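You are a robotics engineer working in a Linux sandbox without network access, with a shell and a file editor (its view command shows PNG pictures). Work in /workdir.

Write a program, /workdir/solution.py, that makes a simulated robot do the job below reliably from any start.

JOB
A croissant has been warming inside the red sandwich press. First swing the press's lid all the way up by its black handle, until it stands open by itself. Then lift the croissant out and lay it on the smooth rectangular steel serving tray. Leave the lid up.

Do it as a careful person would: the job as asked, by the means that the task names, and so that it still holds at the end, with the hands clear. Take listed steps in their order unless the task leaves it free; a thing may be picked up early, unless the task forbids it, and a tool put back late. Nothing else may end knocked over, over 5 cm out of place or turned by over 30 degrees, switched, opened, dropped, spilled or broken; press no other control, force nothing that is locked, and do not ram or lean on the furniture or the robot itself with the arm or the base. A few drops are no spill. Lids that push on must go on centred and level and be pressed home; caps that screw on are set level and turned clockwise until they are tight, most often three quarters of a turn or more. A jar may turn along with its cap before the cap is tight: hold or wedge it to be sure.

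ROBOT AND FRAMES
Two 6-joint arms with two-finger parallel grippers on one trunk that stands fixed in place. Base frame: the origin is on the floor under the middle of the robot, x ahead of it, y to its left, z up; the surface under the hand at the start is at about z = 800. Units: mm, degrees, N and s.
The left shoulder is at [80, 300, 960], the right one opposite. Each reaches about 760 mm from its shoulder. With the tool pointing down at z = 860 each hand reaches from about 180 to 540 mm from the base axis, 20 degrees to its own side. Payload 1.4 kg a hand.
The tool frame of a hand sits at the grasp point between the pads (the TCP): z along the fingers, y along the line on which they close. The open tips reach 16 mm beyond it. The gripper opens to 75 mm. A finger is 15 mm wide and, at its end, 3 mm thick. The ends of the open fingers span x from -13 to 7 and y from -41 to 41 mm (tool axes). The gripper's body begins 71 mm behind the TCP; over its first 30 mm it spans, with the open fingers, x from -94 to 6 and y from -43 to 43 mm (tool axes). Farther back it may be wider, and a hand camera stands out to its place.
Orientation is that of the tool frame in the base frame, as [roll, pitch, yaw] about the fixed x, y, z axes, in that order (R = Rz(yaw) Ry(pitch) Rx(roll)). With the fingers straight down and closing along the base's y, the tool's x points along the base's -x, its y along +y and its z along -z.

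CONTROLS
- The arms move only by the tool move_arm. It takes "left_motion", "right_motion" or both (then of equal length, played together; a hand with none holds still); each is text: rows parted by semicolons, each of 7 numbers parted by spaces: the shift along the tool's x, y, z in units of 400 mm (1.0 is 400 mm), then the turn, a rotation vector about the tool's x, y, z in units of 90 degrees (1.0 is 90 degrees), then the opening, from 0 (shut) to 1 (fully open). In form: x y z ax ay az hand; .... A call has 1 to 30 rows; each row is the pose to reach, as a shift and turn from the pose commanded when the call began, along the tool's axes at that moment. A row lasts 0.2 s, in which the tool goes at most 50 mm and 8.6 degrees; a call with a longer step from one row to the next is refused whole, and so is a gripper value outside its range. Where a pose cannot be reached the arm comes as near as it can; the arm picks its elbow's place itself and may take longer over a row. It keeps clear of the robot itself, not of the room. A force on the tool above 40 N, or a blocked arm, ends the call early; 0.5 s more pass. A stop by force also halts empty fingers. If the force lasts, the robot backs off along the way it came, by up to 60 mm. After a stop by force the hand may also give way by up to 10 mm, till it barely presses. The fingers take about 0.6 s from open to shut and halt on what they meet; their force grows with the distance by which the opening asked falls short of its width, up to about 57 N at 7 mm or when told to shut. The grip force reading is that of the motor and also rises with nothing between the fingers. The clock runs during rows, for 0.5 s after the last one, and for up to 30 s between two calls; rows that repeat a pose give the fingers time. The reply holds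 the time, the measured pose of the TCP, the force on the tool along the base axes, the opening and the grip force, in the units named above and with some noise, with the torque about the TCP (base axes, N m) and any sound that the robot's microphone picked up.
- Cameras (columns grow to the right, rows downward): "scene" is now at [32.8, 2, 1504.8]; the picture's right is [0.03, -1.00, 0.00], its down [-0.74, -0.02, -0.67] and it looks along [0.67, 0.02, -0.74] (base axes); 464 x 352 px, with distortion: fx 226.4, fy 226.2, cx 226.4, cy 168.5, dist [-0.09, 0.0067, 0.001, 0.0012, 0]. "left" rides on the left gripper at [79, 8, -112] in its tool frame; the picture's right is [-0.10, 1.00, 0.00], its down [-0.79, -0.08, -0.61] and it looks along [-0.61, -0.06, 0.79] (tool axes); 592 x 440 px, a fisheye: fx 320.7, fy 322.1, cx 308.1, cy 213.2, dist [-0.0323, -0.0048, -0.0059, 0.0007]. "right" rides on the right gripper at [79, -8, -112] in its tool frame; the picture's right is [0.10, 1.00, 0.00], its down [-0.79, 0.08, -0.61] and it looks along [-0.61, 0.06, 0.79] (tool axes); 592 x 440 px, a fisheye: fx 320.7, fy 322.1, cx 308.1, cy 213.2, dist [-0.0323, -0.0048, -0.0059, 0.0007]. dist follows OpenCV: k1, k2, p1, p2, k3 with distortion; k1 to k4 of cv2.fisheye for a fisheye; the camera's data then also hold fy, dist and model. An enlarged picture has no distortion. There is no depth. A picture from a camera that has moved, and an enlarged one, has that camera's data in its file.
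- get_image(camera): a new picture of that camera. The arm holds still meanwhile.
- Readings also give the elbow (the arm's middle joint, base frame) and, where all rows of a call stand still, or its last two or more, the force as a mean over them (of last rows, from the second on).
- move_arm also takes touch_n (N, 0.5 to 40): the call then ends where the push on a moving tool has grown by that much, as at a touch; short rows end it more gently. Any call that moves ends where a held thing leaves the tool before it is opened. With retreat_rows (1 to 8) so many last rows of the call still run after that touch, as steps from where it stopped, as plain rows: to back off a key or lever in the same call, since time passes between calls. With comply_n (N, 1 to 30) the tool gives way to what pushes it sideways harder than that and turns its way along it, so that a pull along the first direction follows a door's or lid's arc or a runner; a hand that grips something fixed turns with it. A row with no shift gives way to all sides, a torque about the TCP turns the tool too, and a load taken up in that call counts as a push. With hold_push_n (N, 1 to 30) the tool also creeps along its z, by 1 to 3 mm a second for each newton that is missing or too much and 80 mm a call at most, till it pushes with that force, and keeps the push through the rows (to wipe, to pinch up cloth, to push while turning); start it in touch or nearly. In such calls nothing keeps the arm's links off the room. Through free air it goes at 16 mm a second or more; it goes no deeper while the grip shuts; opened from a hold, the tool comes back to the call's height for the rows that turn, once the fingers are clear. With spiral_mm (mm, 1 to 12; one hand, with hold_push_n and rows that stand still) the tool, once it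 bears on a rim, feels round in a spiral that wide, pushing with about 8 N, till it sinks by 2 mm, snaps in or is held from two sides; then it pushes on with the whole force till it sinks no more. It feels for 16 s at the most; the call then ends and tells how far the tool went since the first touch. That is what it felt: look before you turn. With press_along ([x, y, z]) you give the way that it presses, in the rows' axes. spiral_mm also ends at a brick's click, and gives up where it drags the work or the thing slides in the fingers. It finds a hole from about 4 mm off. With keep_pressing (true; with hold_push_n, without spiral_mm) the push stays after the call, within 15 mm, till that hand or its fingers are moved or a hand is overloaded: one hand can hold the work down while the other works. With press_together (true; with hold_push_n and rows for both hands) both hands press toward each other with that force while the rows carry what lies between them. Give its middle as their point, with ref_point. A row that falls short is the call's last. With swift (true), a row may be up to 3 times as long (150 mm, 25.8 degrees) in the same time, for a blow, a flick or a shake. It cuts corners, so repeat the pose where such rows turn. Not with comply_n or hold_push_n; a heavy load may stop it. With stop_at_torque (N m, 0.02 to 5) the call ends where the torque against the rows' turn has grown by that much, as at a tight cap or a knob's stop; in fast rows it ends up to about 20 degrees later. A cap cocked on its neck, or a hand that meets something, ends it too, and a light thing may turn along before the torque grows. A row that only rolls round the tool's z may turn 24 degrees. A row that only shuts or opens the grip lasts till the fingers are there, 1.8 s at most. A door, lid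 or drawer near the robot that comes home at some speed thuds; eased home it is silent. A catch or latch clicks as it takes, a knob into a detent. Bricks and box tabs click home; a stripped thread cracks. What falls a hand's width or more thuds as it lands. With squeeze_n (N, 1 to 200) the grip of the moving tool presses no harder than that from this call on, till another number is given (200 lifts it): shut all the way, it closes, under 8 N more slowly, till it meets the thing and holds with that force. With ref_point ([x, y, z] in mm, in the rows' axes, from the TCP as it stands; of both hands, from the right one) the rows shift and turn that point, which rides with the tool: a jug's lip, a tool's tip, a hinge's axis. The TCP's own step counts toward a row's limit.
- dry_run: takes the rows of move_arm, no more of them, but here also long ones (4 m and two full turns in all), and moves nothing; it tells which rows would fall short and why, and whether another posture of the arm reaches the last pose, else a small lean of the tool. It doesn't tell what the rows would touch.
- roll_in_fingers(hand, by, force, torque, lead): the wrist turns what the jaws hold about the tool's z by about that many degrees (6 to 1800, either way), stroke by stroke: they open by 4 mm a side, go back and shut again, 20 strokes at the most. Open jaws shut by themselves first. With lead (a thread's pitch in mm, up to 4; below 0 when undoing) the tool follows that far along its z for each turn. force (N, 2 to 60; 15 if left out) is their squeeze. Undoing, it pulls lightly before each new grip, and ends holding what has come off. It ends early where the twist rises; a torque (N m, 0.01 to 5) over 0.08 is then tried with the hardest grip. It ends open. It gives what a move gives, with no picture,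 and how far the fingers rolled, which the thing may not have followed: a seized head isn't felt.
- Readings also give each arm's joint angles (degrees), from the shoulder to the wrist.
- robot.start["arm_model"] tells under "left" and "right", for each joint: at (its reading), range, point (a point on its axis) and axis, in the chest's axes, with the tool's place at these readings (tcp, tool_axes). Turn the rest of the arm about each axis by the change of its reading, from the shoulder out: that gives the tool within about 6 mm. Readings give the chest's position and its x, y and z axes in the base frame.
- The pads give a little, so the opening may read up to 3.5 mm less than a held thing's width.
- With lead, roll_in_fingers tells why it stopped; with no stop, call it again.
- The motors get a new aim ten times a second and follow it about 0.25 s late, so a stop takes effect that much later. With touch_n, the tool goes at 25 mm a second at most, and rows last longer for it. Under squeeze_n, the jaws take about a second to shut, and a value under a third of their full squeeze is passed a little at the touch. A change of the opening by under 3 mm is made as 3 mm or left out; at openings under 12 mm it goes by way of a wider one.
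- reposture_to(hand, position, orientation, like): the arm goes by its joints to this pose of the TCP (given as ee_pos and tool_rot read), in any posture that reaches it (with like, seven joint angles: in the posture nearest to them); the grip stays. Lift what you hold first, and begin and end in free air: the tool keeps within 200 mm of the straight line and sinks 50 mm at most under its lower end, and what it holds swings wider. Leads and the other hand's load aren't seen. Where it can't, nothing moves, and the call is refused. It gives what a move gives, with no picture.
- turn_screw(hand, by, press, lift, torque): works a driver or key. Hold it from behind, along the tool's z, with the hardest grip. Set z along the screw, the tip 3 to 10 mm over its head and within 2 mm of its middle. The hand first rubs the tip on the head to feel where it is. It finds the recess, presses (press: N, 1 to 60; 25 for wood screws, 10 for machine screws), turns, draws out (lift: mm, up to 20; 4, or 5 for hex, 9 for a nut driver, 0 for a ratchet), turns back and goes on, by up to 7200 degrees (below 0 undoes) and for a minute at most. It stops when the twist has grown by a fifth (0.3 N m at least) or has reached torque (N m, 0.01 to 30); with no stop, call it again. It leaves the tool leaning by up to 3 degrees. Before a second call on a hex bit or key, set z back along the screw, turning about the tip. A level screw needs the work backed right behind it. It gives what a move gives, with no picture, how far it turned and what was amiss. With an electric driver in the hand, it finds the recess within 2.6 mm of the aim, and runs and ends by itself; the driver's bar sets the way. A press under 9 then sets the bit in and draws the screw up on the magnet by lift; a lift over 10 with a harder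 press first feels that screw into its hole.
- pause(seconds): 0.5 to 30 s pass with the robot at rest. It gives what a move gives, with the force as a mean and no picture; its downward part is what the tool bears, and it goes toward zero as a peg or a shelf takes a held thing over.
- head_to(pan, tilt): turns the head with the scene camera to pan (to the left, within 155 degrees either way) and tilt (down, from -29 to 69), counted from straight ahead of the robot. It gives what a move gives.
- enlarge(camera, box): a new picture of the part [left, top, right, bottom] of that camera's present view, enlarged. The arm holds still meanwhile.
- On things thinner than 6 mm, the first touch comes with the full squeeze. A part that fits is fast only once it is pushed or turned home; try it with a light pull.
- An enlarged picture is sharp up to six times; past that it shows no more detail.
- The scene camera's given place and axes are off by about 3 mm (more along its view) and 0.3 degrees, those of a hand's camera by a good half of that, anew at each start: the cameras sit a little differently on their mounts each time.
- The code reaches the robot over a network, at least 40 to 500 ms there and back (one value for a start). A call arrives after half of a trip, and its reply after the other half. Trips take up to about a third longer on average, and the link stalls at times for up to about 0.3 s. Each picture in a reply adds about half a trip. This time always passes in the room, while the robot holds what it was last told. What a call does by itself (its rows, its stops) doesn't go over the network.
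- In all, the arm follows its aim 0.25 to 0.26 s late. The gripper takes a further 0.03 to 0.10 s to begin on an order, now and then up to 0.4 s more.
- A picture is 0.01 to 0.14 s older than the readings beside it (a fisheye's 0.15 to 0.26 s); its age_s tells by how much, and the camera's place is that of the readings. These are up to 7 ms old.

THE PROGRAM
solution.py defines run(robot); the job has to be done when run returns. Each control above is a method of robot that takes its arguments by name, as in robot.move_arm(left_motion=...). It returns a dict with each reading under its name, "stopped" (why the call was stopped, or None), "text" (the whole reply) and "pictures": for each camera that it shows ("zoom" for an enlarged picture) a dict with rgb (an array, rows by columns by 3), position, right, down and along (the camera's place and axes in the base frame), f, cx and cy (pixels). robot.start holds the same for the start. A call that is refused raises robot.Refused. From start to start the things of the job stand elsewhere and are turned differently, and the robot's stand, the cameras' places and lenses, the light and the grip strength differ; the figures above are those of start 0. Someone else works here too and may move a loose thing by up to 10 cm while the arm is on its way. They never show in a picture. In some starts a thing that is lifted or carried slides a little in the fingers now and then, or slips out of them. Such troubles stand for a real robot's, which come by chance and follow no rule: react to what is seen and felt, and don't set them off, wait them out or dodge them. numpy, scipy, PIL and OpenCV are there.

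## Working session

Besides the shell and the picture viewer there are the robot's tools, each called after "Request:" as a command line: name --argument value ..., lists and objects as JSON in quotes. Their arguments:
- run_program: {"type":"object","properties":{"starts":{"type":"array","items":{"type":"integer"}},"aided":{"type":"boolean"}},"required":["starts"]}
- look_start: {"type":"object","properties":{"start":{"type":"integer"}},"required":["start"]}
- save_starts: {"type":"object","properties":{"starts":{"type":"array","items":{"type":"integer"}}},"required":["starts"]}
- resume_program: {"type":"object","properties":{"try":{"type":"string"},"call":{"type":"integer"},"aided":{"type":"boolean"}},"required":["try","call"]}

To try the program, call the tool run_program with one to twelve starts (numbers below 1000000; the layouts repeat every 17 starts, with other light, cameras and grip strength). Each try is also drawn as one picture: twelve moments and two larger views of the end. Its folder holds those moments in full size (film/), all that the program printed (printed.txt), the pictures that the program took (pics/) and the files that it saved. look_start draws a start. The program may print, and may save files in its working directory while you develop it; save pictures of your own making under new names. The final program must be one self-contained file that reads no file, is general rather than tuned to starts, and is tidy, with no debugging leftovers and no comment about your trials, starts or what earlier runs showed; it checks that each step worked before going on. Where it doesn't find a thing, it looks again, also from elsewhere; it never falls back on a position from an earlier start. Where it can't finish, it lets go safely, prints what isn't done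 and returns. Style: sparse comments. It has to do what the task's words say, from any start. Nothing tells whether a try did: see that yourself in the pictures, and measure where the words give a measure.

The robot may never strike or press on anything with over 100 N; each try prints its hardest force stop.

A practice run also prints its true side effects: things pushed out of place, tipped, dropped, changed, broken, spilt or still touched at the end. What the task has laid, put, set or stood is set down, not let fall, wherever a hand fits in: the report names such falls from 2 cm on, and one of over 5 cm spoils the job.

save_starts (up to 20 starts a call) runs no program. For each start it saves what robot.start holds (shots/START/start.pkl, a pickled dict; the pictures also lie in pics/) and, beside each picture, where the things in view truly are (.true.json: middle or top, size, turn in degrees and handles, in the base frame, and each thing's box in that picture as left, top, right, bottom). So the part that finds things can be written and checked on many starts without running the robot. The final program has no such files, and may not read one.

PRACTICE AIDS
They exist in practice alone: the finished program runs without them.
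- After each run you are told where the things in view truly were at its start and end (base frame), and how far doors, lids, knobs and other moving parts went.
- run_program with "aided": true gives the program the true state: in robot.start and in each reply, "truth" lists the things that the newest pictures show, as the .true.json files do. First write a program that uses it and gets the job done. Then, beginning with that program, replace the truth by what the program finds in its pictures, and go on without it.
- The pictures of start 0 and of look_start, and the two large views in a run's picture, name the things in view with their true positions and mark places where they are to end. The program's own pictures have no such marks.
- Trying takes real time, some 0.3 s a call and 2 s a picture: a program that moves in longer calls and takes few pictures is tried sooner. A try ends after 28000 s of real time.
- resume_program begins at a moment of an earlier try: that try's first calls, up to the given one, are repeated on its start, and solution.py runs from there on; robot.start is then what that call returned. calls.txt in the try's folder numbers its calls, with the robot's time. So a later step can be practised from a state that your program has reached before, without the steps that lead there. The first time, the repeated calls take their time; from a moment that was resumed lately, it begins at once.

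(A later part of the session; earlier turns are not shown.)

```bash
cd /workdir && wc -l dev/p1.py dev/p2.py dev/p3.py dev/hooks.py && cat dev/p1.py
```

```text
  468 dev/p1.py
  183 dev/p2.py
  215 dev/p3.py
   58 dev/hooks.py
  924 total
"""Opens the sandwich press by its handle and lays the croissant on the serving tray."""
import copy

import cv2
import numpy as np
from scipy.spatial.transform import Rotation

UP = np.array([0., 0., 1.])
COUNTER_Z, PLATE_Z, HINGE_Z = 800., 855., 871.
LID_SHUT, LID_STANDS, LID_UP, LID_OPEN = 4., 90., 94., 100.
REACH_MARGIN = 14.
TIP_GAP = 5.
LIFT = 26.
SQUEEZE = 4.


class Trouble(Exception):
    """A step did not work out."""


# ---------------------------------------------------------------- geometry

def rot(axes, degrees):
    return Rotation.from_euler(axes, degrees, degrees=True).as_matrix()


def turn(vector):
    return Rotation.from_rotvec(vector, degrees=True).as_matrix()


def turn_of(matrix):
    return Rotation.from_matrix(matrix).as_rotvec(degrees=True)


def length(vector):
    return float(np.linalg.norm(vector))


def tool(pitch, yaw=0., roll=0.):
    """Tool orientation; pitch 0 points ahead, 90 straight down."""
    return rot('z', yaw) @ rot('y', pitch - 90) @ np.diag([-1., 1., -1.]) @ rot('z', roll)


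def posture(shoulder, p, R):
    """Room left to full stretch or to a joint limit (mm; negative out of reach), and the wrist's roll."""
    upper, fore, link = 264., 252.3, 74.
    wrist = p + R @ [-44., 0., -166.3] - shoulder
    radius = length(wrist[:2])
    out = np.array([wrist[0], wrist[1], 0.]) / radius
    across = np.cross(UP, out)
    z = R[:, 2]
    dip = (np.arctan2(z @ out, z[2]) + .8) % (2 * np.pi) - .8
    r, h = radius - 20 - link * np.sin(dip), wrist[2] - link * np.cos(dip)
    span = np.hypot(r, h)

    def corner(a, b, opposite):
        return np.degrees(np.arccos(np.clip((a * a + b * b - opposite ** 2) / (2 * a * b), -1, 1)))

    lift = np.degrees(np.arctan2(r, h)) - corner(upper, span, fore)
    elbow = 193.8 - corner(upper, fore, span)
    bend = np.degrees(dip) - lift - elbow
    swing = np.degrees(np.arcsin(np.clip(z @ across, -1, 1)))
    x = np.cross(across, out * np.sin(dip) + UP * np.cos(dip))
    roll = np.degrees(np.arctan2(np.cross(x, R[:, 0]) @ z, x @ R[:, 0]))
    joints = min(lift + 88, 118 - lift, 175 - elbow, 88 - abs(bend), 88 - abs(swing), 118 - abs(roll))
    return min(upper + fore - span, 2 * joints), roll


# ---------------------------------------------------------------- shapes, as lists of convex point sets

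def ball(middle, radius):
    k = np.arange(80) + .5
    z = 1 - k / 40
    r = np.sqrt(1 - z * z)
    return np.add(middle, 1.015 * np.c_[r * np.cos(2.39996 * k), r * np.sin(2.39996 * k), z] * radius)


def rod(a, b, radius):
    return np.vstack([ball(a, radius), ball(b, radius)])


def block(xs, ys, zs):
    return np.array([[x, y, z] for x in xs for y in ys for z in zs], float)


def rounded(xs, half_y, zs, corner, top, bottom):
    a = np.radians(np.linspace(0, 90, 4))
    rings = [(zs[1] - top + top * np.sin(t), top * (1 - np.cos(t))) for t in a]
    rings += [(zs[0] + bottom - bottom * np.sin(t), bottom * (1 - np.cos(t))) for t in a]
    return np.array([[x + sx * (corner - inset) * np.cos(t), sy * (half_y - corner + (corner - inset) * np.sin(t)), z]
                     for z, inset in rings for x, sx in ((xs[0] + corner, -1), (xs[1] - corner, 1))
                     for sy in (-1, 1) for t in a])


class Press:
    """The press's pose and look. Its frame sits in the hinge, x pointing away from the handle."""
    BAR = np.array([-301., 0., 14.5])
    BODY = rounded((-247.5, -18.3), 148.7, (-59.4, -23.7), 16.7, 16.7, 13.3)
    SWITCH = block((-260, -248), (-117, -103), (-54, -33))
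    PLATE = rounded((-234.9, -24.3), 136.5, (-23.7, -21.6), 8, 1, .1)
    COVER = rounded((-246.7, -20.6), 148.3, (6.2, 43.1), 19.8, 12.9, 13.9)
    TOP_PLATE = rounded((-232.5, -24.2), 135.4, (-3.4, 6.2), 8, .1, 1)
    LOOP = [(-256, -106), (-278, -106), (-294, -98), (-301, -81), (-301, 81), (-294, 98), (-278, 106), (-256, 106)]
    HANDLE = [rod((*a, 14.5), (*b, 14.5), 9.5) for a, b in zip(LOOP, LOOP[1:])]

    def __init__(self, x, y, yaw, lid):
        self.state = np.array([x, y, yaw, lid], float)
        self.hinge, self.yaw, self.lid = np.array([x, y, HINGE_Z]), yaw, lid
        self.axes = rot('z', yaw)

    def place(self, points, lid=0.):
        return self.hinge + np.asarray(points, float) @ (self.axes @ rot('y', lid)).T

    def local(self, point):
        return (point - self.hinge) @ self.axes

    def bar(self, lid, side=0.):
        return self.place(self.BAR + [0, side, 0], lid)

    def lid_for(self, bar):
        x, _, z = self.local(bar)
        return np.degrees(np.arctan2(z, -x) - np.arctan2(self.BAR[2], -self.BAR[0]))

    def parts(self, eye):
        """Parts from far to near, each with 1 if it is red."""
        base = [(self.place(p), red) for p, red in ((self.BODY, 1), (self.SWITCH, 1), (self.PLATE, 0))]
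        lid = [(self.COVER, 1)] + [(p, 0) for p in self.HANDLE]
        from_above = self.local(eye) @ rot('y', self.lid)[:, 2] > 0
        lid.insert(0 if from_above else len(lid), (self.TOP_PLATE, 0))
        axes = self.axes @ rot('y', self.lid)
        return base + [(self.hinge + p @ axes.T, red) for p, red in lid]

    def solid(self):
        return [(p, 1) for p, _ in self.parts(self.hinge)]

    def touches(self, points, gap):
        here = self.local(points)
        on_lid = here @ rot('y', self.lid)
        body = (np.abs(here - [-125, 0, -58]) < np.add([135, 149, 42], gap)).all(1)
        lid = (np.abs(on_lid - [-145, 0, 18]) < np.add([166, 149, 25], gap)).all(1)
        return bool((body | lid).any())


class Croissant:
    """The croissant's pose and look. Its frame sits in the thickest part, x pointing away from the horns."""
    HEIGHT = 18.
    SECTIONS = [(0, 4.3, 0, 34.3), (-3.3, 22.7, -.8, 30.2), (-11.4, 39.3, -4.7, 20.2), (-25.1, 53.5, -12.9, 8.1)]
    DISCS = [ball((0, 0, 0), (r, min(r, 9), .71 * r)) @ rot('z', .9 * side * y).T + (x, side * y, z)
             for side, order in ((-1, SECTIONS[::-1]), (1, SECTIONS)) for x, y, z, r in order]
    PIECES = [np.vstack(pair) for pair in zip(DISCS, DISCS[1:])]
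    OUTLINE = np.array([(x, side * y, 0) for x, y in ((34, 10), (24, 36), (0, 55), (-30, 62)) for side in (-1, 1)], float)

    def __init__(self, x, y, z, yaw):
        self.state = np.array([x, y, z, yaw], float)
        self.middle, self.yaw, self.axes = self.state[:3], yaw, rot('z', yaw)

    def place(self, points):
        return self.middle + points @ self.axes.T

    def parts(self):
        return [(self.place(p), 1) for p in self.PIECES]


class Tray:
    HALF = np.array([100., 140.])
    FLOOR_Z = 803.

    def __init__(self, middle, yaw):
        self.middle, self.yaw, self.axes = np.array([*middle, self.FLOOR_Z]), yaw, rot('z', yaw)

    def margin(self, points):
        """How far the outermost of the points lies inside the rim."""
        return float((self.HALF - np.abs((points - self.middle) @ self.axes)[..., :2]).min())


# ---------------------------------------------------------------- pictures

class View:
    """A picture without distortion, with its camera and the mask of its usable pixels."""

    def __init__(self, picture):
        self.at = np.array(picture['position'], float)
        self.axes = np.array([picture[k] for k in ('right', 'down', 'along')], float).T
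        self.f, self.centre = picture['f'], np.array([picture['cx'], picture['cy']])
        self.rgb = np.ascontiguousarray(picture['rgb'])
        self.valid = np.ones(self.rgb.shape[:2], np.float32)
        if picture.get('model') == 'fisheye':
            self.f, self.centre = 260., np.array([259.5, 219.5])
            flat = np.array([[self.f, 0, self.centre[0]], [0, self.f, self.centre[1]], [0, 0, 1]])
            maps = cv2.fisheye.initUndistortRectifyMap(lens(picture), np.array(picture['dist'], float), np.eye(3),
                                                       flat, (520, 360), cv2.CV_32FC1)
            self.rgb = cv2.remap(self.rgb, *maps, cv2.INTER_LINEAR)
            self.valid = np.floor(cv2.remap(self.valid, *maps, cv2.INTER_LINEAR) + .01)

    def project(self, points):
        d = (np.atleast_2d(points) - self.at) @ self.axes
        return self.centre + self.f * d[:, :2] / d[:, 2:]

    def on_level(self, pixels, z):
        rays = np.c_[(np.atleast_2d(pixels) - self.centre) / self.f, np.ones(len(np.atleast_2d(pixels)))] @ self.axes.T
        return self.at + rays * ((z - self.at[2]) / np.minimum(rays[:, 2:], -1e-3))

    def paint(self, parts):
        image = np.zeros(self.valid.shape, np.uint8)
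        for points, value in parts:
            points = points[(points - self.at) @ self.axes[:, 2] > 8]
            if len(points) > 2:
                outline = cv2.convexHull(np.clip(self.project(points) * 16, -1e5, 1e5).round().astype(np.int32))
                cv2.fillConvexPoly(image, outline, 255 * value, cv2.LINE_AA, 4)
        return image.astype(np.float32) / 255

    def hide(self, parts):
        self.valid = self.valid * (self.paint(parts) < .5)
        return self

    def moved(self, shift, twist, about):
        view = copy.copy(self)
        view.at, view.axes = about + twist @ (self.at - about) + shift, twist @ self.axes
        return view

    def channels(self):
        return cv2.split(cv2.GaussianBlur(self.rgb.astype(np.float32), (0, 0), .7))

    def red(self):
        r, g, _ = self.channels()
        excess = r - 1.5 * g
        strong = excess[(excess > 10) & (r > 2.2 * g)]
        full = np.percentile(strong, 60) if len(strong) > 50 else 100.
        return np.clip((excess / full - .1) / .3, 0, 1)

    def brown(self, near):
        """Crust-coloured pixels; gaps and specks are judged at the distance of the given point."""
        r, g, b = self.channels()
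        hue = (g - b) / np.maximum(r - b, 1)
        mask = np.clip(((r - g) / (r + g + 60) - .15) / .05, 0, 1)
        mask *= np.clip((hue - .12) / .06, 0, 1) * np.clip((.55 - hue) / .1, 0, 1)
        for operation, mm in ((cv2.MORPH_OPEN, 1.5), (cv2.MORPH_CLOSE, 8), (cv2.MORPH_OPEN, 6)):
            size = 2 * int(round(mm / 2 * self.f / length(near - self.at))) + 1
            mask = cv2.morphologyEx(mask, operation, cv2.getStructuringElement(cv2.MORPH_ELLIPSE, (size, size)))
        return mask


def lens(picture):
    return np.array([[picture['f'], 0, picture['cx']], [0, picture.get('fy', picture['f']), picture['cy']], [0, 0, 1.]])


def soften(image, blur):
    k = max(2, int(blur))
    return cv2.GaussianBlur(cv2.resize(image, None, fx=1 / k, fy=1 / k, interpolation=cv2.INTER_AREA), (0, 0), blur / k)


def fit(draw, seen, valid, start, steps, spread, blurs, prior=None):
    """Gauss-Newton fit, coarse to fine, of the mask draw(x) to the seen one. Returns x and the misfit."""
    x = np.array(start, float)
    prior = x.copy() if prior is None else prior
    hold = np.diag(1 / np.square(np.array(spread, float)))
    for blur in blurs:
        def residual(y):
            return soften((draw(y) - seen) * valid, blur).ravel()

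        r = residual(x)
        deltas = np.diag(np.multiply(steps, max(1, blur / 4)))
        J = np.array([(residual(x + d) - residual(x - d)) / (2 * d.sum()) for d in deltas])
        weighted = J * (6 / (1 + (r / .3) ** 2))
        x = x - np.linalg.solve(weighted @ J.T + hold, weighted @ r + hold @ (x - prior))
    return x, float(np.square((draw(x) - seen) * valid).sum())


def overlap(drawn, seen, valid, near=12):
    """Intersection over union, counting only what is seen close to the drawn shape."""
    around = cv2.dilate(drawn, np.ones((2 * near + 1,) * 2)) * valid
    return float((np.minimum(drawn, seen) * around).sum() / ((np.maximum(drawn, seen) * around).sum() + 100))


def match_press(view, guesses):
    seen = view.red()

    def draw(x):
        return view.moved(x[4] * UP, np.eye(3), view.at).paint(Press(*x[:4]).parts(view.at))

    steps, spread = (1.5, 1.5, .5, .5, 2), (80, 80, 15, 20, 3)
    rough = [fit(draw, seen, view.valid, (*g, 0), steps, spread, (24, 24, 16, 10, 6)) for g in guesses]
    x, _ = fit(draw, seen, view.valid, min(rough, key=lambda r: r[1])[0], steps, spread, (6, 4, 4, 2, 2, 2))
    return Press(*x[:4]), overlap(draw(x), seen, view.valid)


def blobs(mask):
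    count, labels, stats, _ = cv2.connectedComponentsWithStats((mask > .5).astype(np.uint8))
    return [(labels == k).astype(np.float32) for k in 1 + np.argsort(-stats[1:, 4])[:5] if stats[k, 4] > 60]


def match_croissant(view, support):
    """The best fitting croissant among the crust-coloured patches; support(point) is the height it would lie on."""
    crust = view.brown(view.on_level(np.array(view.valid.shape[::-1]) / 2, PLATE_Z)[0])
    best = (None, 0.)
    for blob in blobs(crust * view.valid):
        pixels = np.argwhere(blob)[:, ::-1]
        z = support(view.on_level(pixels.mean(0), PLATE_Z + Croissant.HEIGHT)[0]) + Croissant.HEIGHT
        points = view.on_level(pixels, z)[:, :2]
        middle = points.mean(0)
        sizes, directions = np.linalg.eigh(np.cov(points.T))
        if not (12 < np.sqrt(sizes[1]) < 60 and 230 < middle[0] < 810):
            continue
        seen = crust * cv2.dilate(blob, np.ones((5, 5)))

        def draw(x):
            return view.paint(Croissant(x[0], x[1], z, x[2]).parts())

        yaw = np.degrees(np.arctan2(directions[1, 0], directions[0, 0]))
        fits = [fit(draw, seen, view.valid, (*middle, yaw + flip), (1, 1, 1.5), (30, 30, 30), (10, 6, 4, 3, 2, 2))
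                for flip in (0, 180)]
        x, _ = min(fits, key=lambda f: f[1])
        match = overlap(draw(x), seen, view.valid, 25)
        if match > best[1]:
            best = (Croissant(x[0], x[1], z, (x[2] + 180) % 360 - 180), match)
    return best


def match_hand(view, arm, parts, seen, spread, blurs):
    """How far the hand truly is from its reading, judged by a known thing in its camera's picture."""
    def draw(x):
        return view.moved(x[:3], turn(x[3:]), arm.p).paint(parts)

    start = np.r_[arm.shift, turn_of(arm.twist)]
    x, _ = fit(draw, seen, view.valid, start, (1, 1, 1, .3, .3, .3), spread, blurs)
    return x[:3], turn(x[3:]), overlap(draw(x), seen, view.valid)


def match_tray(view, expected=None):
    """The tray and how clear its rim is, from a top view at the rim's height. A tie goes to the expected place."""
    size, scale, middle = 440, 2.5, np.array([470., -130.])
    half = np.round((Tray.HALF - 5) / scale).astype(int)
    grey = np.log(cv2.cvtColor(view.rgb, cv2.COLOR_RGB2GRAY).astype(np.float32) + 20)
    corners = np.float32([[0, 0], [size, 0], [size, size], [0, size]])
    best = (None, -1.)
    for yaw in np.arange(0., 180., 2.):
        def floor(cells):
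            return middle + (np.asarray(cells) - size / 2) * scale @ rot('z', yaw)[:2, :2].T

        warp = cv2.getPerspectiveTransform(corners, np.float32(view.project(np.c_[floor(corners), [COUNTER_Z + 10] * 4])))
        flags = cv2.INTER_LINEAR | cv2.WARP_INVERSE_MAP
        top = cv2.GaussianBlur(cv2.warpPerspective(grey, warp, (size, size), flags=flags), (0, 0), .7)
        known = cv2.erode(cv2.warpPerspective(view.valid, warp, (size, size), flags=flags), np.ones((5, 5)))
        slopes = [np.abs(cv2.Sobel(top, cv2.CV_32F, 1 - k, k, scale=1 / 8)) for k in (0, 1)]
        sides = []
        for k in (0, 1):
            edge = np.clip((slopes[k] - 1.5 * slopes[1 - k]) / .06, 0, 1) * known
            window = (7, 2 * half[1] - 11) if k == 0 else (2 * half[0] - 11, 7)
            share = cv2.blur(known, window)
            strength = (cv2.blur(edge, window) + .03) / (share + .15)
            sides += [np.roll(strength, s * half[k], axis=1 - k) for s in (-1, 1)]
        score = np.prod(sides, axis=0) ** .25
        if expected is not None and abs((yaw - expected.yaw + 90) % 180 - 90) < 5:
            u, v = np.round((expected.middle[:2] - middle) @ rot('z', yaw)[:2, :2] / scale + size / 2).astype(int)
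            score[v - 4:v + 5, u - 4:u + 5] *= 1.2
        row, column = np.unravel_index(np.argmax(score), score.shape)
        if score[row, column] > best[1]:
            best = (Tray(floor([column, row]), yaw), float(score[row, column]))
    return best


# ---------------------------------------------------------------- arms

class Arm:
    """One arm: its reading (p, R), its command (aim_p, aim_R) and the true hand's offset (shift, twist)."""
    TIPS = block((-8, 7), (-40, 40), [16])
    HAND = np.vstack([block((-94, -44, 6), (-50, 0, 50), (-71, -105)), block((60, 100), (-25, 25), (-95, -130)),
                      block((-85, 0), (-45, 45), (-166, -230)), TIPS - [0, 0, 16]])

    def __init__(self, robot, side):
        self.robot, self.side = robot, side
        self.sign = 1 if side == 'left' else -1
        self.shoulder = np.array([60., 300. * self.sign, 960.])
        self.shift, self.twist = np.zeros(3), np.eye(3)
        self.read(robot.start)
        self.aim_p, self.aim_R = self.p, self.R
        self.opening = self.width / 75

    def read(self, reply):
        self.p = np.array(reply[self.side + '_ee_pos'], float)
        self.R = rot('xyz', reply[self.side + '_tool_rot'])
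        self.width = reply[self.side + '_grip_width']
        self.elbow = np.array(reply[self.side + '_elbow'], float)

    def slack(self, p, R):
        return posture(self.shoulder, p, R)[0]

    def roll(self, p, R):
        return posture(self.shoulder, p, R)[1]

    def line(self, a, b, step, angle):
        """Poses from a (left out) to b along a straight line, with the wrist's roll kept within its range."""
        (p0, R0), (p1, R1) = a, (np.array(b[0], float), b[1])
        roll0, roll1 = self.roll(p0, R0), self.roll(p1, R1)
        base = R0 @ rot('z', -roll0)
        v = turn_of(base.T @ R1 @ rot('z', -roll1))
        n = int(np.ceil(max(1, length(p1 - p0) / step, (length(v) + abs(roll1 - roll0)) / angle)))
        return [(p0 + t * (p1 - p0), base @ turn(t * v) @ rot('z', roll0 + t * (roll1 - roll0)))
                for t in np.arange(1, n + 1) / n]

    def as_read(self, p, R):
        return p - self.shift, self.twist.T @ R

    def true_pose(self):
        return self.p + self.shift, self.twist @ self.R

    def inward(self, p):
        flat = (self.shoulder - p) * [1, 1, 0]
        return flat / length(flat)

    def move(self, poses=(), opening=None, step=35., angle=7., hold=0, **options):
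        """Commands straight lines through the poses. False if the robot stopped early."""
        if opening is not None:
            self.opening = opening
        rows = [(self.aim_p, self.aim_R)]
        for pose in poses:
            rows += self.line(rows[-1], pose, step, angle)
        rows = rows[1:] + rows[-1:] * hold
        for first in range(0, len(rows), 30):
            part = rows[first:first + 30]
            numbers = [(*(p - self.aim_p) @ self.aim_R / 400, *turn_of(self.aim_R.T @ R) / 90,
                        np.clip(self.opening, 0, 1)) for p, R in part]
            text = ';'.join(' '.join('%.5f' % x for x in row) for row in numbers)
            reply = self.robot.move_arm(**{self.side + '_motion': text}, **options)
            self.read(reply)
            if reply['stopped'] or 'out of reach' in reply['text']:
                self.aim_p, self.aim_R = self.p, self.R
                return False
            self.aim_p, self.aim_R = part[-1]
        return True

    def travel(self, poses, **options):
        """A move through free air, where command and reading have to agree."""
        self.resync()
        done = self.move(poses, **options)
        self.resync()
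        return done

    def resync(self):
        if length(self.aim_p - self.p) > 22 or length(turn_of(self.aim_R.T @ self.R)) > 4:
            self.aim_p, self.aim_R = self.p, self.R

    def steer(self, p, R, tolerance=3., tries=3, **options):
        """Brings the reading to a pose by leading the soft joints by their lag."""
        for _ in range(tries):
            share = 1 if length(p - self.p) < 14 else .5
            lead = turn(share * turn_of(self.aim_R @ self.R.T))
            if not self.move([(p + share * (self.aim_p - self.p), lead @ R)], **options):
                return False
            if length(p - self.p) < tolerance:
                break
        return True

    def outline(self):
        def at(x, z):
            return self.p + self.R @ [x, 0, z]

        rods = [(self.shoulder, self.elbow, 60), (self.elbow, at(-44, -230), 80), (at(-44, -230), at(-44, -100), 80),
                (at(-44, -90), at(0, -10), 60), (at(-44, -140), at(85, -120), 40)]
        return [(rod(*r), 1) for r in rods]

    def look(self):
        view = View(self.robot.get_image(camera=self.side)['pictures'][self.side])
        w = self.width / 2
        own = [np.vstack([block((-16, 10), (s * (w - 2), s * (w + 7)), [20]),
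                          block((-75, 10), (s * (w - 2), s * (w + 35)), [-71])]) for s in (-1, 1)]
        own.append(block((-97, 9), (-60, 60), (-68, -100)))
        return view.hide([(self.p + p @ self.R.T, 1) for p in own])
```

```bash
cd /workdir && cat dev/p2.py
```

```text
# ---------------------------------------------------------------- the job

class Job:
    GRIP_SIDE = 40.

    def __init__(self, robot):
        self.robot = robot
        self.left, self.right = Arm(robot, 'left'), Arm(robot, 'right')
        self.scene = None
        self.press = None
        self.handle_roll = -90.

    # looking

    def face(self, pan, tilt):
        self.robot.head_to(pan=pan, tilt=tilt)
        self.scene = self.robot.get_image(camera='scene')['pictures']['scene']

    def zoom(self, points=None):
        """The scene camera's view of the given points, or all of it, without the arms."""
        size = np.array(self.scene['rgb'].shape[1::-1])
        box = [0, 0, *(size - 1)]
        if points is not None:
            seen = (points - self.scene['position']) @ np.array([self.scene[k] for k in ('right', 'down', 'along')]).T
            pixels = cv2.projectPoints(seen, np.zeros(3), np.zeros(3), lens(self.scene), np.array(self.scene['dist']))[0][:, 0]
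            box = [*np.clip(pixels.min(0), 0, size - 60), *np.clip(pixels.max(0), 60, size - 1)]
        view = View(self.robot.enlarge(camera='scene', box=[int(b) for b in box])['pictures']['zoom'])
        return view.hide(self.left.outline() + self.right.outline())

    def search(self, what, find):
        """Tries a finder, then again with the head turned."""
        for head in (None, (0, 49), (22, 52), (-22, 52), (0, 62), (0, 49)):
            if head:
                self.face(*head)
            found = find()
            if found is not None:
                return found
        raise Trouble('I cannot find the ' + what)

    def track_press(self, near, lids):
        """Fits the press around an earlier estimate; None if it does not match there."""
        top = 330 if max(lids) > 20 else 60
        view = self.zoom(near.place(block((-350, 70), (-210, 210), (-70, top))))
        press, match = match_press(view, [(*near.state[:3], lid) for lid in lids])
        return press if match > .55 and -3 < press.lid < 108 else None

    def spot_press(self):
        view = self.zoom()
        seen = view.red()
        view.hide([(block((810, 3000), (-2000, 2000), (800, 1500)), 1)])
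        guesses = []
        for lid in (LID_SHUT, LID_OPEN):
            def misfit(x):
                drawn = view.paint(Press(*x).parts(view.at))
                return np.square(soften((drawn - seen) * view.valid, 4)).sum()

            guesses.append(min(((x, y, 0, lid) for x in range(560, 820, 35) for y in range(-250, 400, 35)), key=misfit))
        press, _ = match_press(view, guesses)
        return self.track_press(press, [press.lid])

    def see_press(self, *lids):
        press = self.track_press(self.press, lids or [self.press.lid]) if self.press else None
        self.press = press or self.search('sandwich press', self.spot_press)
        return self.press

    # moving

    def withdraw(self, arm, back=0.):
        """Backs the hand out along its fingers and parks it where it hides nothing."""
        if back:
            arm.move([(arm.aim_p - back * arm.R[:, 2], arm.aim_R)], step=20)
        if arm is self.left:
            poses = [([230, 380, 960], tool(85, 20))]
        else:
            poses = [([230, -300, 940], tool(90)), ([160, -440, 930], tool(90, -55))]
        if length(arm.p - poses[-1][0]) > 40:
            via = arm.p + arm.inward(arm.p) * max(length((arm.p - arm.shoulder)[:2]) - 300, 0)
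            via[2] = np.clip(arm.p[2] + 45, 0, 1030) if arm.p[2] > 940 or not back else 985
            arm.travel([(via, arm.R if arm.R[2, 2] < -.4 else tool(50, 0, -45))] + poses, opening=1)

    # the lid

    def handle_pose(self, lid):
        """The hand's true pose with the handle's bar between its fingers."""
        pitch = np.interp(lid, [0, 50, 70, 85, 100], [33, 30, 18, 0, -16])
        R = tool(pitch, self.press.yaw, self.handle_roll)
        return self.press.bar(lid, self.GRIP_SIDE) + np.interp(lid, [40, 80], [14, 22]) * R[:, 2], R

    def felt_lid(self):
        arm, lid = self.left, self.press.lid
        for _ in range(3):
            depth = np.interp(lid, [40, 80], [14, 22])
            lid = self.press.lid_for(arm.p + arm.shift - depth * (arm.twist @ arm.R)[:, 2])
        return lid

    def take_handle(self):
        arm = self.left
        arm.shift, arm.twist = np.zeros(3), np.eye(3)
        room = {}
        for self.handle_roll in (-90., 90.):
            p, R = self.handle_pose(self.press.lid)
            room[self.handle_roll] = min(arm.slack(p - 84 * R[:, 2] + 30 * UP, R), arm.slack(p - 50 * R[:, 2], R),
                                         arm.slack(*self.handle_pose(LID_STANDS)) + 8)
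        self.handle_roll = max(room, key=room.get)
        for _ in range(5):
            before = self.press
            p, R = self.handle_pose(before.lid)
            arm.travel([arm.as_read(p - 84 * R[:, 2] + 30 * UP, R)], opening=.7)
            if length(self.see_press().bar(0) - before.bar(0)) > 12:
                continue
            view = arm.look()
            shift, twist, match = match_hand(view, arm, self.press.parts(view.at), view.red(), (20, 20, 20, 5, 5, 5),
                                             (24, 24, 24, 16, 16, 10, 10, 6, 4, 4, 2, 2))
            if match < .7 or length(shift) > 70 or length(turn_of(twist)) > 12:
                continue
            change = length(shift - arm.shift)
            arm.shift, arm.twist = shift, twist
            if change < 7:
                break
        else:
            return False
        p, R = arm.as_read(*self.handle_pose(self.press.lid))
        if not all(arm.steer(p - back * R[:, 2], R, tolerance=4, tries=2, step=15) for back in (50, 0)):
            return False
        arm.move(opening=0, hold=2, squeeze_n=20)
        return self.holds_handle()

    def holds_handle(self):
        return 12 < self.left.width < 30

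    def swing(self, goal):
        """Moves the held lid along its arc until the hand reads the goal angle."""
        arm, stalled = self.left, 0
        for _ in range(40):
            now = self.felt_lid()
            if abs(goal - now) < 1.2 or not self.holds_handle() or stalled > 6:
                break
            lid = now + np.clip(goal - now, -9, 9)
            p, R = arm.as_read(*self.handle_pose(lid))
            along = self.press.bar(now + .5) - self.press.bar(now - .5)
            along /= length(along)
            lead = arm.aim_p - arm.p
            keep = np.interp(now, [45, 75], [.75, 0])
            lead = keep * lead + (np.interp(now, [45, 75], [.75, .6]) - keep) * (lead @ along) * along
            arm.move([(p + lead, turn(keep * turn_of(arm.aim_R @ arm.R.T)) @ R)], step=15, angle=3)
            stalled = stalled + 1 if abs(self.felt_lid() - now) < 1 else 0

    def raise_lid(self):
        arm = self.left
        self.swing(80)
        for _ in range(5):
            if not self.holds_handle():
                break
            felt = self.felt_lid()
            lid = self.see_press(felt - 10, felt + 5).lid
            arm.shift = arm.shift + self.press.bar(lid) - self.press.bar(self.felt_lid())
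            goal = min(lid + 12, 97.5)
            while goal > lid and arm.slack(*arm.as_read(*self.handle_pose(goal))) < 8:
                goal -= .5
            if goal < lid + 2:
                break
            self.swing(goal)

    def release_handle(self):
        """A lid that would not stand is lowered first."""
        if self.holds_handle() and self.press.lid < LID_STANDS:
            self.swing(LID_SHUT + 1)
        self.left.move(opening=.65, hold=4)
        self.withdraw(self.left, 85)

    def open_lid(self):
        attempts = 0
        while self.see_press(LID_SHUT, LID_OPEN).lid < LID_UP:
            attempts += 1
            if attempts > 4:
                raise Trouble('I cannot get the lid to stand open')
            try:
                if self.take_handle():
                    self.raise_lid()
            finally:
                self.release_handle()
```

```bash
cd /workdir && cat dev/p3.py && cat dev/hooks.py && cat dev/b.sh && ls runs
```

```text
    # the croissant

    def support(self, point):
        x, y, _ = self.press.local(point)
        return PLATE_Z if -245 < x < 0 and abs(y) < 145 else Tray.FLOOR_Z

    def spot_croissant(self):
        item, match = match_croissant(self.zoom(block((280, 780), (-430, 380), (COUNTER_Z, 880))), self.support)
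        if match > .5:
            item, match = match_croissant(self.zoom(item.middle + block((-90, 90), (-110, 110), (-20, 20))), self.support)
        return item if match > .7 else None

    def tray_match(self, expected=None):
        return match_tray(self.zoom(block((260, 760), (-480, 120), (COUNTER_Z, 815))).hide(self.press.solid()), expected)

    def spot_tray(self):
        tray, match = self.tray_match()
        return tray if match > .42 else None

    def recheck_tray(self, tray):
        """The same tray if it has stayed, a new one if it has moved, None if that is unclear."""
        now, match = self.tray_match(tray)
        return tray if length(now.middle - tray.middle) < 18 else now if match > .45 else None

    def is_free(self, arm, p, R):
        """Whether the arm reaches this true pose with the hand clear of the press."""
        return arm.slack(*arm.as_read(p, R)) >= REACH_MARGIN and not self.press.touches(p + Arm.HAND @ R.T, 12)

    def plan_pick(self, arm, item):
        """The most upright grasp across the croissant's middle, as (cost, position, orientation)."""
        options = [(across ** 2 + .12 * (along - 12 * np.sign(yaw)) ** 2 + .8 * (abs(yaw) - 90) ** 2, across, along, yaw)
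                   for across in range(-30, 31, 3) for along in range(-35, 36, 5) for yaw in (90, 78, 102, -90, -78, -102)]
        for cost, across, along, yaw in sorted(options):
            R = item.axes @ rot('xy', (-along, across)) @ tool(90, yaw)
            height = TIP_GAP - (Arm.TIPS @ R[2]).min() - item.HEIGHT
            p = item.middle + R[:, 2] * height / R[2, 2]
            if self.is_free(arm, p, R) and arm.slack(*arm.as_read(p - 70 * R[:, 2], R)) >= REACH_MARGIN - 4:
                return cost, p, R
        return None

    def plan_lay(self, arm, grip, roll, tray):
        """Where to hold the hand so that the croissant lies well inside the rim and nearly level."""
        middle, axes = grip
        across = np.cross(UP, arm.inward(tray.middle))
        spots = tray.middle + block(range(-70, 71, 10), range(-100, 101, 10), [Croissant.HEIGHT]) @ tray.axes.T
        options = []
        for yaw in range(-180, 180, 12):
            outline = Croissant.OUTLINE @ rot('z', yaw).T
            margins = np.array([tray.margin(spot + outline) for spot in spots])
            for tilt in range(0, 37, 3):
                R = turn(across * tilt) @ rot('z', yaw) @ axes.T
                rolling = arm.roll(tray.middle, R) - roll
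                costs = tilt ** 2 + np.maximum(55 - margins, 0) ** 2 + .008 * rolling ** 2
                hands = spots - R @ middle + UP * tilt * .25
                fits = [k for k in np.argsort(np.linalg.norm(hands - arm.shoulder, axis=1)) if margins[k] > 14]
                if fits and arm.slack(*arm.as_read(hands[fits[0]], R)) >= REACH_MARGIN:
                    options += [(costs[k] + .02 * length(spots[k] - tray.middle) ** 2, hands[k], R) for k in fits]
        return next((o for o in sorted(options, key=lambda o: o[0]) if self.is_free(arm, *o[1:])), None)

    def sight(self, arm, item, spread, yaw_spread):
        """Corrects the hand's offset by the croissant in its camera; returns the change, or None without a match."""
        view = arm.look()
        crust = view.brown(item.middle)
        expected = cv2.GaussianBlur(view.moved(arm.shift, arm.twist, arm.p).paint(item.parts()), (0, 0), 20)
        patches = blobs(crust * view.valid)
        if not patches:
            return None
        seen = crust * cv2.dilate(max(patches, key=lambda b: (b * expected).sum()), np.ones((9, 9)))
        shift, twist, match = match_hand(view, arm, item.parts(), seen, (spread, spread, spread, .5, .5, yaw_spread),
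                                         (40, 40, 24, 24, 16, 10, 6, 4, 4))
        if match < .72 or length(shift) > 55 or length(turn_of(twist)) > 16:
            return None
        change = length(shift - arm.shift)
        arm.shift, arm.twist = shift, twist
        return change

    def pick(self, arm, item):
        """Grips and lifts the croissant. Returns its middle and axes in the tool frame, or None."""
        _, p, R = self.plan_pick(arm, item)
        view_point = p - 70 * R[:, 2] + 15 * R[:, 0]
        above = np.array([*(view_point + 80 * arm.inward(p))[:2], 985])
        if not arm.travel([arm.as_read(above, R), arm.as_read(view_point, R)], opening=1):
            return None
        plan = self.plan_pick(arm, item) if self.sight(arm, item, 25, 5) is not None else None
        if plan is None:
            return None
        _, p, R = plan
        for back in (45, 28):
            for _ in range(3):
                arm.steer(*arm.as_read(p - back * R[:, 2], R), tolerance=5, tries=2, step=15)
                change = self.sight(arm, item, 10, 1.5)
                if change is None:
                    return None
                if change < 5:
                    break
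        arm.steer(*arm.as_read(p - 11 * R[:, 2], R), tolerance=5, tries=2, step=10)
        arm.steer(*arm.as_read(p, R), tries=2, step=8)
        arm.move(opening=0, hold=12, squeeze_n=SQUEEZE)
        hand, axes = arm.true_pose()
        arm.steer(arm.p + LIFT * UP, arm.R, tolerance=6, tries=2, step=10)
        # A large sideways offset may be the croissant's own, so only a usual amount is kept.
        arm.shift[:2] *= 15 / max(15, length(arm.shift[:2]))
        return ((item.middle - hand) @ axes, axes.T @ item.axes) if self.holds_croissant(arm) else None

    def holds_croissant(self, arm):
        if not 10 < arm.width < 70:
            return False
        view = arm.look()
        between = view.paint([(ball(arm.p, 20), 1)]) * view.valid
        return (view.brown(arm.p) * between).sum() > .25 * between.sum()

    def carry(self, arm, grip, p, R):
        """Takes the croissant to just above a pose, keeping low. False if the arm stopped on the way."""
        load = np.vstack([Arm.HAND, grip[0] + (Croissant.OUTLINE - UP * Croissant.HEIGHT) @ grip[1].T])
        poses = []
        for q, Q in arm.line(arm.true_pose(), (p, R), 25, 12):
            q[2] = p[2] + 32
            while self.press.touches(q + load @ Q.T, 20) and q[2] < 930:
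                q[2] += 5
            for _ in range(15):
                if arm.slack(*arm.as_read(q, Q)) < 8:
                    q = q + 3 * arm.inward(q)
            poses.append(arm.as_read(q, Q))
        return arm.travel(poses, step=28, angle=6.5)

    def set_down(self, arm, p, R):
        """Lowers the croissant until the hand stops following, and lets go."""
        p, R = arm.as_read(p, R)
        arm.steer(p + 26 * UP, R, tolerance=5, tries=2, step=12)
        arm.move([(arm.aim_p - 8 * UP, arm.aim_R)], step=8)
        heights = [arm.p[2]]
        while len(heights) < 14 and (len(heights) < 4 or heights[-4] - heights[-1] > 8) and arm.width > 10:
            if not arm.move([(arm.aim_p - 5.5 * UP, arm.aim_R)]):
                break
            heights.append(arm.p[2])
        held = arm.width > 10
        arm.move([(arm.aim_p + 9 * UP, arm.aim_R)])
        arm.move(opening=1, hold=4)
        return held

    def lay(self, arm, grip, tray):
        """Lays the held croissant on the tray, or else within the other arm's reach, or else back where it was."""
        p, R = arm.true_pose()
        home = (p - LIFT * UP, R)
        try:
            tray = self.recheck_tray(tray) or tray
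            for _ in range(4):
                roll = arm.roll(arm.p, arm.R)
                plan = self.plan_lay(arm, grip, roll, tray)
                relay = not plan and Tray(self.press.place([-335, -60, 0])[:2], self.press.yaw)
                plan = plan or self.plan_lay(arm, grip, roll, relay)
                arrived = plan and self.carry(arm, grip, *plan[1:])
                if not plan or not self.holds_croissant(arm):
                    break
                if arrived:
                    now = tray if relay else self.recheck_tray(tray)
                    if now is tray:
                        return self.set_down(arm, *plan[1:])
                    if now is None:
                        self.carry(arm, grip, *home)
                        now = self.spot_tray()
                    if now is None:
                        break
                    tray = now
            return False
        finally:
            if arm.opening < 1 and arm.width > 10:
                self.carry(arm, grip, *home)
                self.set_down(arm, *home)

    def choose_arm(self, item, tray):
        costs = {}
        for arm in (self.left, self.right):
            arm.shift, arm.twist = np.zeros(3), np.eye(3)
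            pick = self.plan_pick(arm, item)
            if pick:
                cost, p, R = pick
                lay = self.plan_lay(arm, ((item.middle - p) @ R, R.T @ item.axes), arm.roll(p, R), tray)
                costs[arm] = 4 * cost + (lay[0] if lay else 1e5)
        if not costs:
            raise Trouble('the croissant is out of reach')
        return min(costs, key=costs.get)

    def serve(self):
        """Moves the croissant until it is seen inside the tray's rim after being set down."""
        laid = False
        for attempt in range(9):
            self.open_lid()
            item = self.search('croissant', self.spot_croissant)
            tray = self.search('serving tray', self.spot_tray)
            if laid and tray.margin(item.place(item.OUTLINE)) > 4:
                return
            if attempt < 8:
                arm = self.choose_arm(item, tray)
                grip = self.pick(arm, item)
                laid = grip is not None and self.lay(arm, grip, tray)
                arm.move(opening=1, hold=2)
                self.withdraw(arm, 60)
        raise Trouble('the croissant did not end up on the tray')

    def do(self):
        self.withdraw(self.right)
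        self.withdraw(self.left)
        self.face(0, 49)
        self.serve()


def run(robot):
    job = Job(robot)
    try:
        job.do()
        print('Done: the lid stands open and the croissant lies on the tray.')
    except (Trouble, robot.Refused) as trouble:
        print('Not done:', trouble)


import pickle, inspect, traceback
np.set_printoptions(precision=1,suppress=True,linewidth=250)
LOGF=open('log.txt','w'); REC=[]; STATE={'seen':{}}
def log(*a): print(*a,file=LOGF,flush=True)
def tru(name):
    return STATE.get('truth',{}).get(name)
class Spy:
    def __init__(s,robot):
        s.r=robot; s.start=robot.start; s.Refused=robot.Refused; s.note('start',robot.start)
    def note(s,tag,r):
        if 'left_ee_pos' in r: STATE['h']={k:v for k,v in r.items() if k not in('pictures','text','truth','arm_model')}
        if r.get('pictures'):
            T={t['name']:t for t in r.get('truth',[])}; STATE.setdefault('truth',{}).update(T)
            J=STATE.get('job')
            REC.append((tag,{k:v for k,v in r.items() if k in('pictures','truth')},dict(STATE['h'],press=J and J.press and J.press.state,est=J and {a.side:(a.shift,a.twist) for a in(J.left,J.right)})))
            if T: log('  pic',len(REC)-1,tag,*[(k[-9:],t.get('pivot',t['centre']),t.get('now',t.get('yaw',''))) for k,t in T.items() if k in('sandwich press plate','wholemeal croissant','serving tray') and STATE.setdefault('seen',{}).get(k)!=str(t)]); STATE['seen'].update({k:str(t) for k,t in T.items()})
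            else: log('  pic',len(REC)-1,tag)
    def __getattr__(s,name):
        def call(**kw):
            r=getattr(s.r,name)(**kw)
            fs=[f.function for f in inspect.stack(0)[1:6] if f.function not in('zoom','look','run','run0','move','<lambda>','<listcomp>')]
            s.note('.'.join(fs[:2][::-1]),r); STATE['last']=r; STATE['tag']='.'.join(fs[:2][::-1]); return r
        return call
_move=Arm.move
def move(s,*a,**k):
    ok=_move(s,*a,**k); r=STATE['last']; n=s.side
    ex=[l for l in r['text'].split('\n') if not l.startswith(('left_','right_','time','chest','head','left joints','right joints'))]
    log(n[0],STATE['tag'],'t%.0f'%r['time'],'p',s.p,'lead',s.aim_p-s.p,turn_of(s.aim_R@s.R.T),'F',np.array(r[n+'_contact_force']).round(),'w',s.width,'sl %.0f'%s.slack(s.aim_p,s.aim_R),r['stopped'] or '',[e[-75:] for e in ex] or '')
    return ok
Arm.move=move
def spy(name,fmt):
    f=globals()[name]
    def g(*a,**k):
        r=f(*a,**k); log('   ',name,*fmt(r)); return r
    globals()[name]=g
spy('match_press',lambda r:(r[0].state,round(r[1],2)))
spy('match_hand',lambda r:(r[0],turn_of(r[1]),round(r[2],2)))
spy('match_tray',lambda r:(r[0].middle[:2],r[0].yaw,round(r[1],2)))
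if 'match_croissant' in globals(): spy('match_croissant',lambda r:(r[0].state if r[0] else None,round(r[1],2)))
def spym(name):
    f=getattr(Job,name)
    def g(s,arm,*a):
        r=f(s,arm,*a); log('   ',name,arm.side,*((round(r[0]),r[1],r[2][:,2]*100,r[2][:,0]*100) if isinstance(r,tuple) else [r])); return r
    setattr(Job,name,g)
for n in('plan_pick','plan_lay','holds_croissant'): spym(n)
_init=Job.__init__
def init(s,*a): _init(s,*a); STATE['job']=s
Job.__init__=init
_trouble=Trouble.__init__
def trouble(s,*a): log('TROUBLE',*a); _trouble(s,*a)
Trouble.__init__=trouble
run0=run
def run(robot):
    try: run0(Spy(robot))
    except Exception: log(traceback.format_exc()); print(traceback.format_exc()[-600:])
    finally: pickle.dump(REC,open('rec.pkl','wb'))
cd /workdir; cat dev/p1.py dev/p2.py dev/p3.py > dev/main.py; cat dev/main.py dev/hooks.py > solution.py; python -m pyflakes dev/main.py 2>/dev/null; python -c "import sys;sys.path.insert(0,\"dev\");import main"
002_start0
003_start0
004_start1
004_start2
004_start3
004_start4
005_start0
005_start11
006_start10
006_start12
006_start16
006_start8
007_start10
007_start2
008_start2
009_start21
009_start27
009_start5
010_start24
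010_start25
010_start27
010_start5
```

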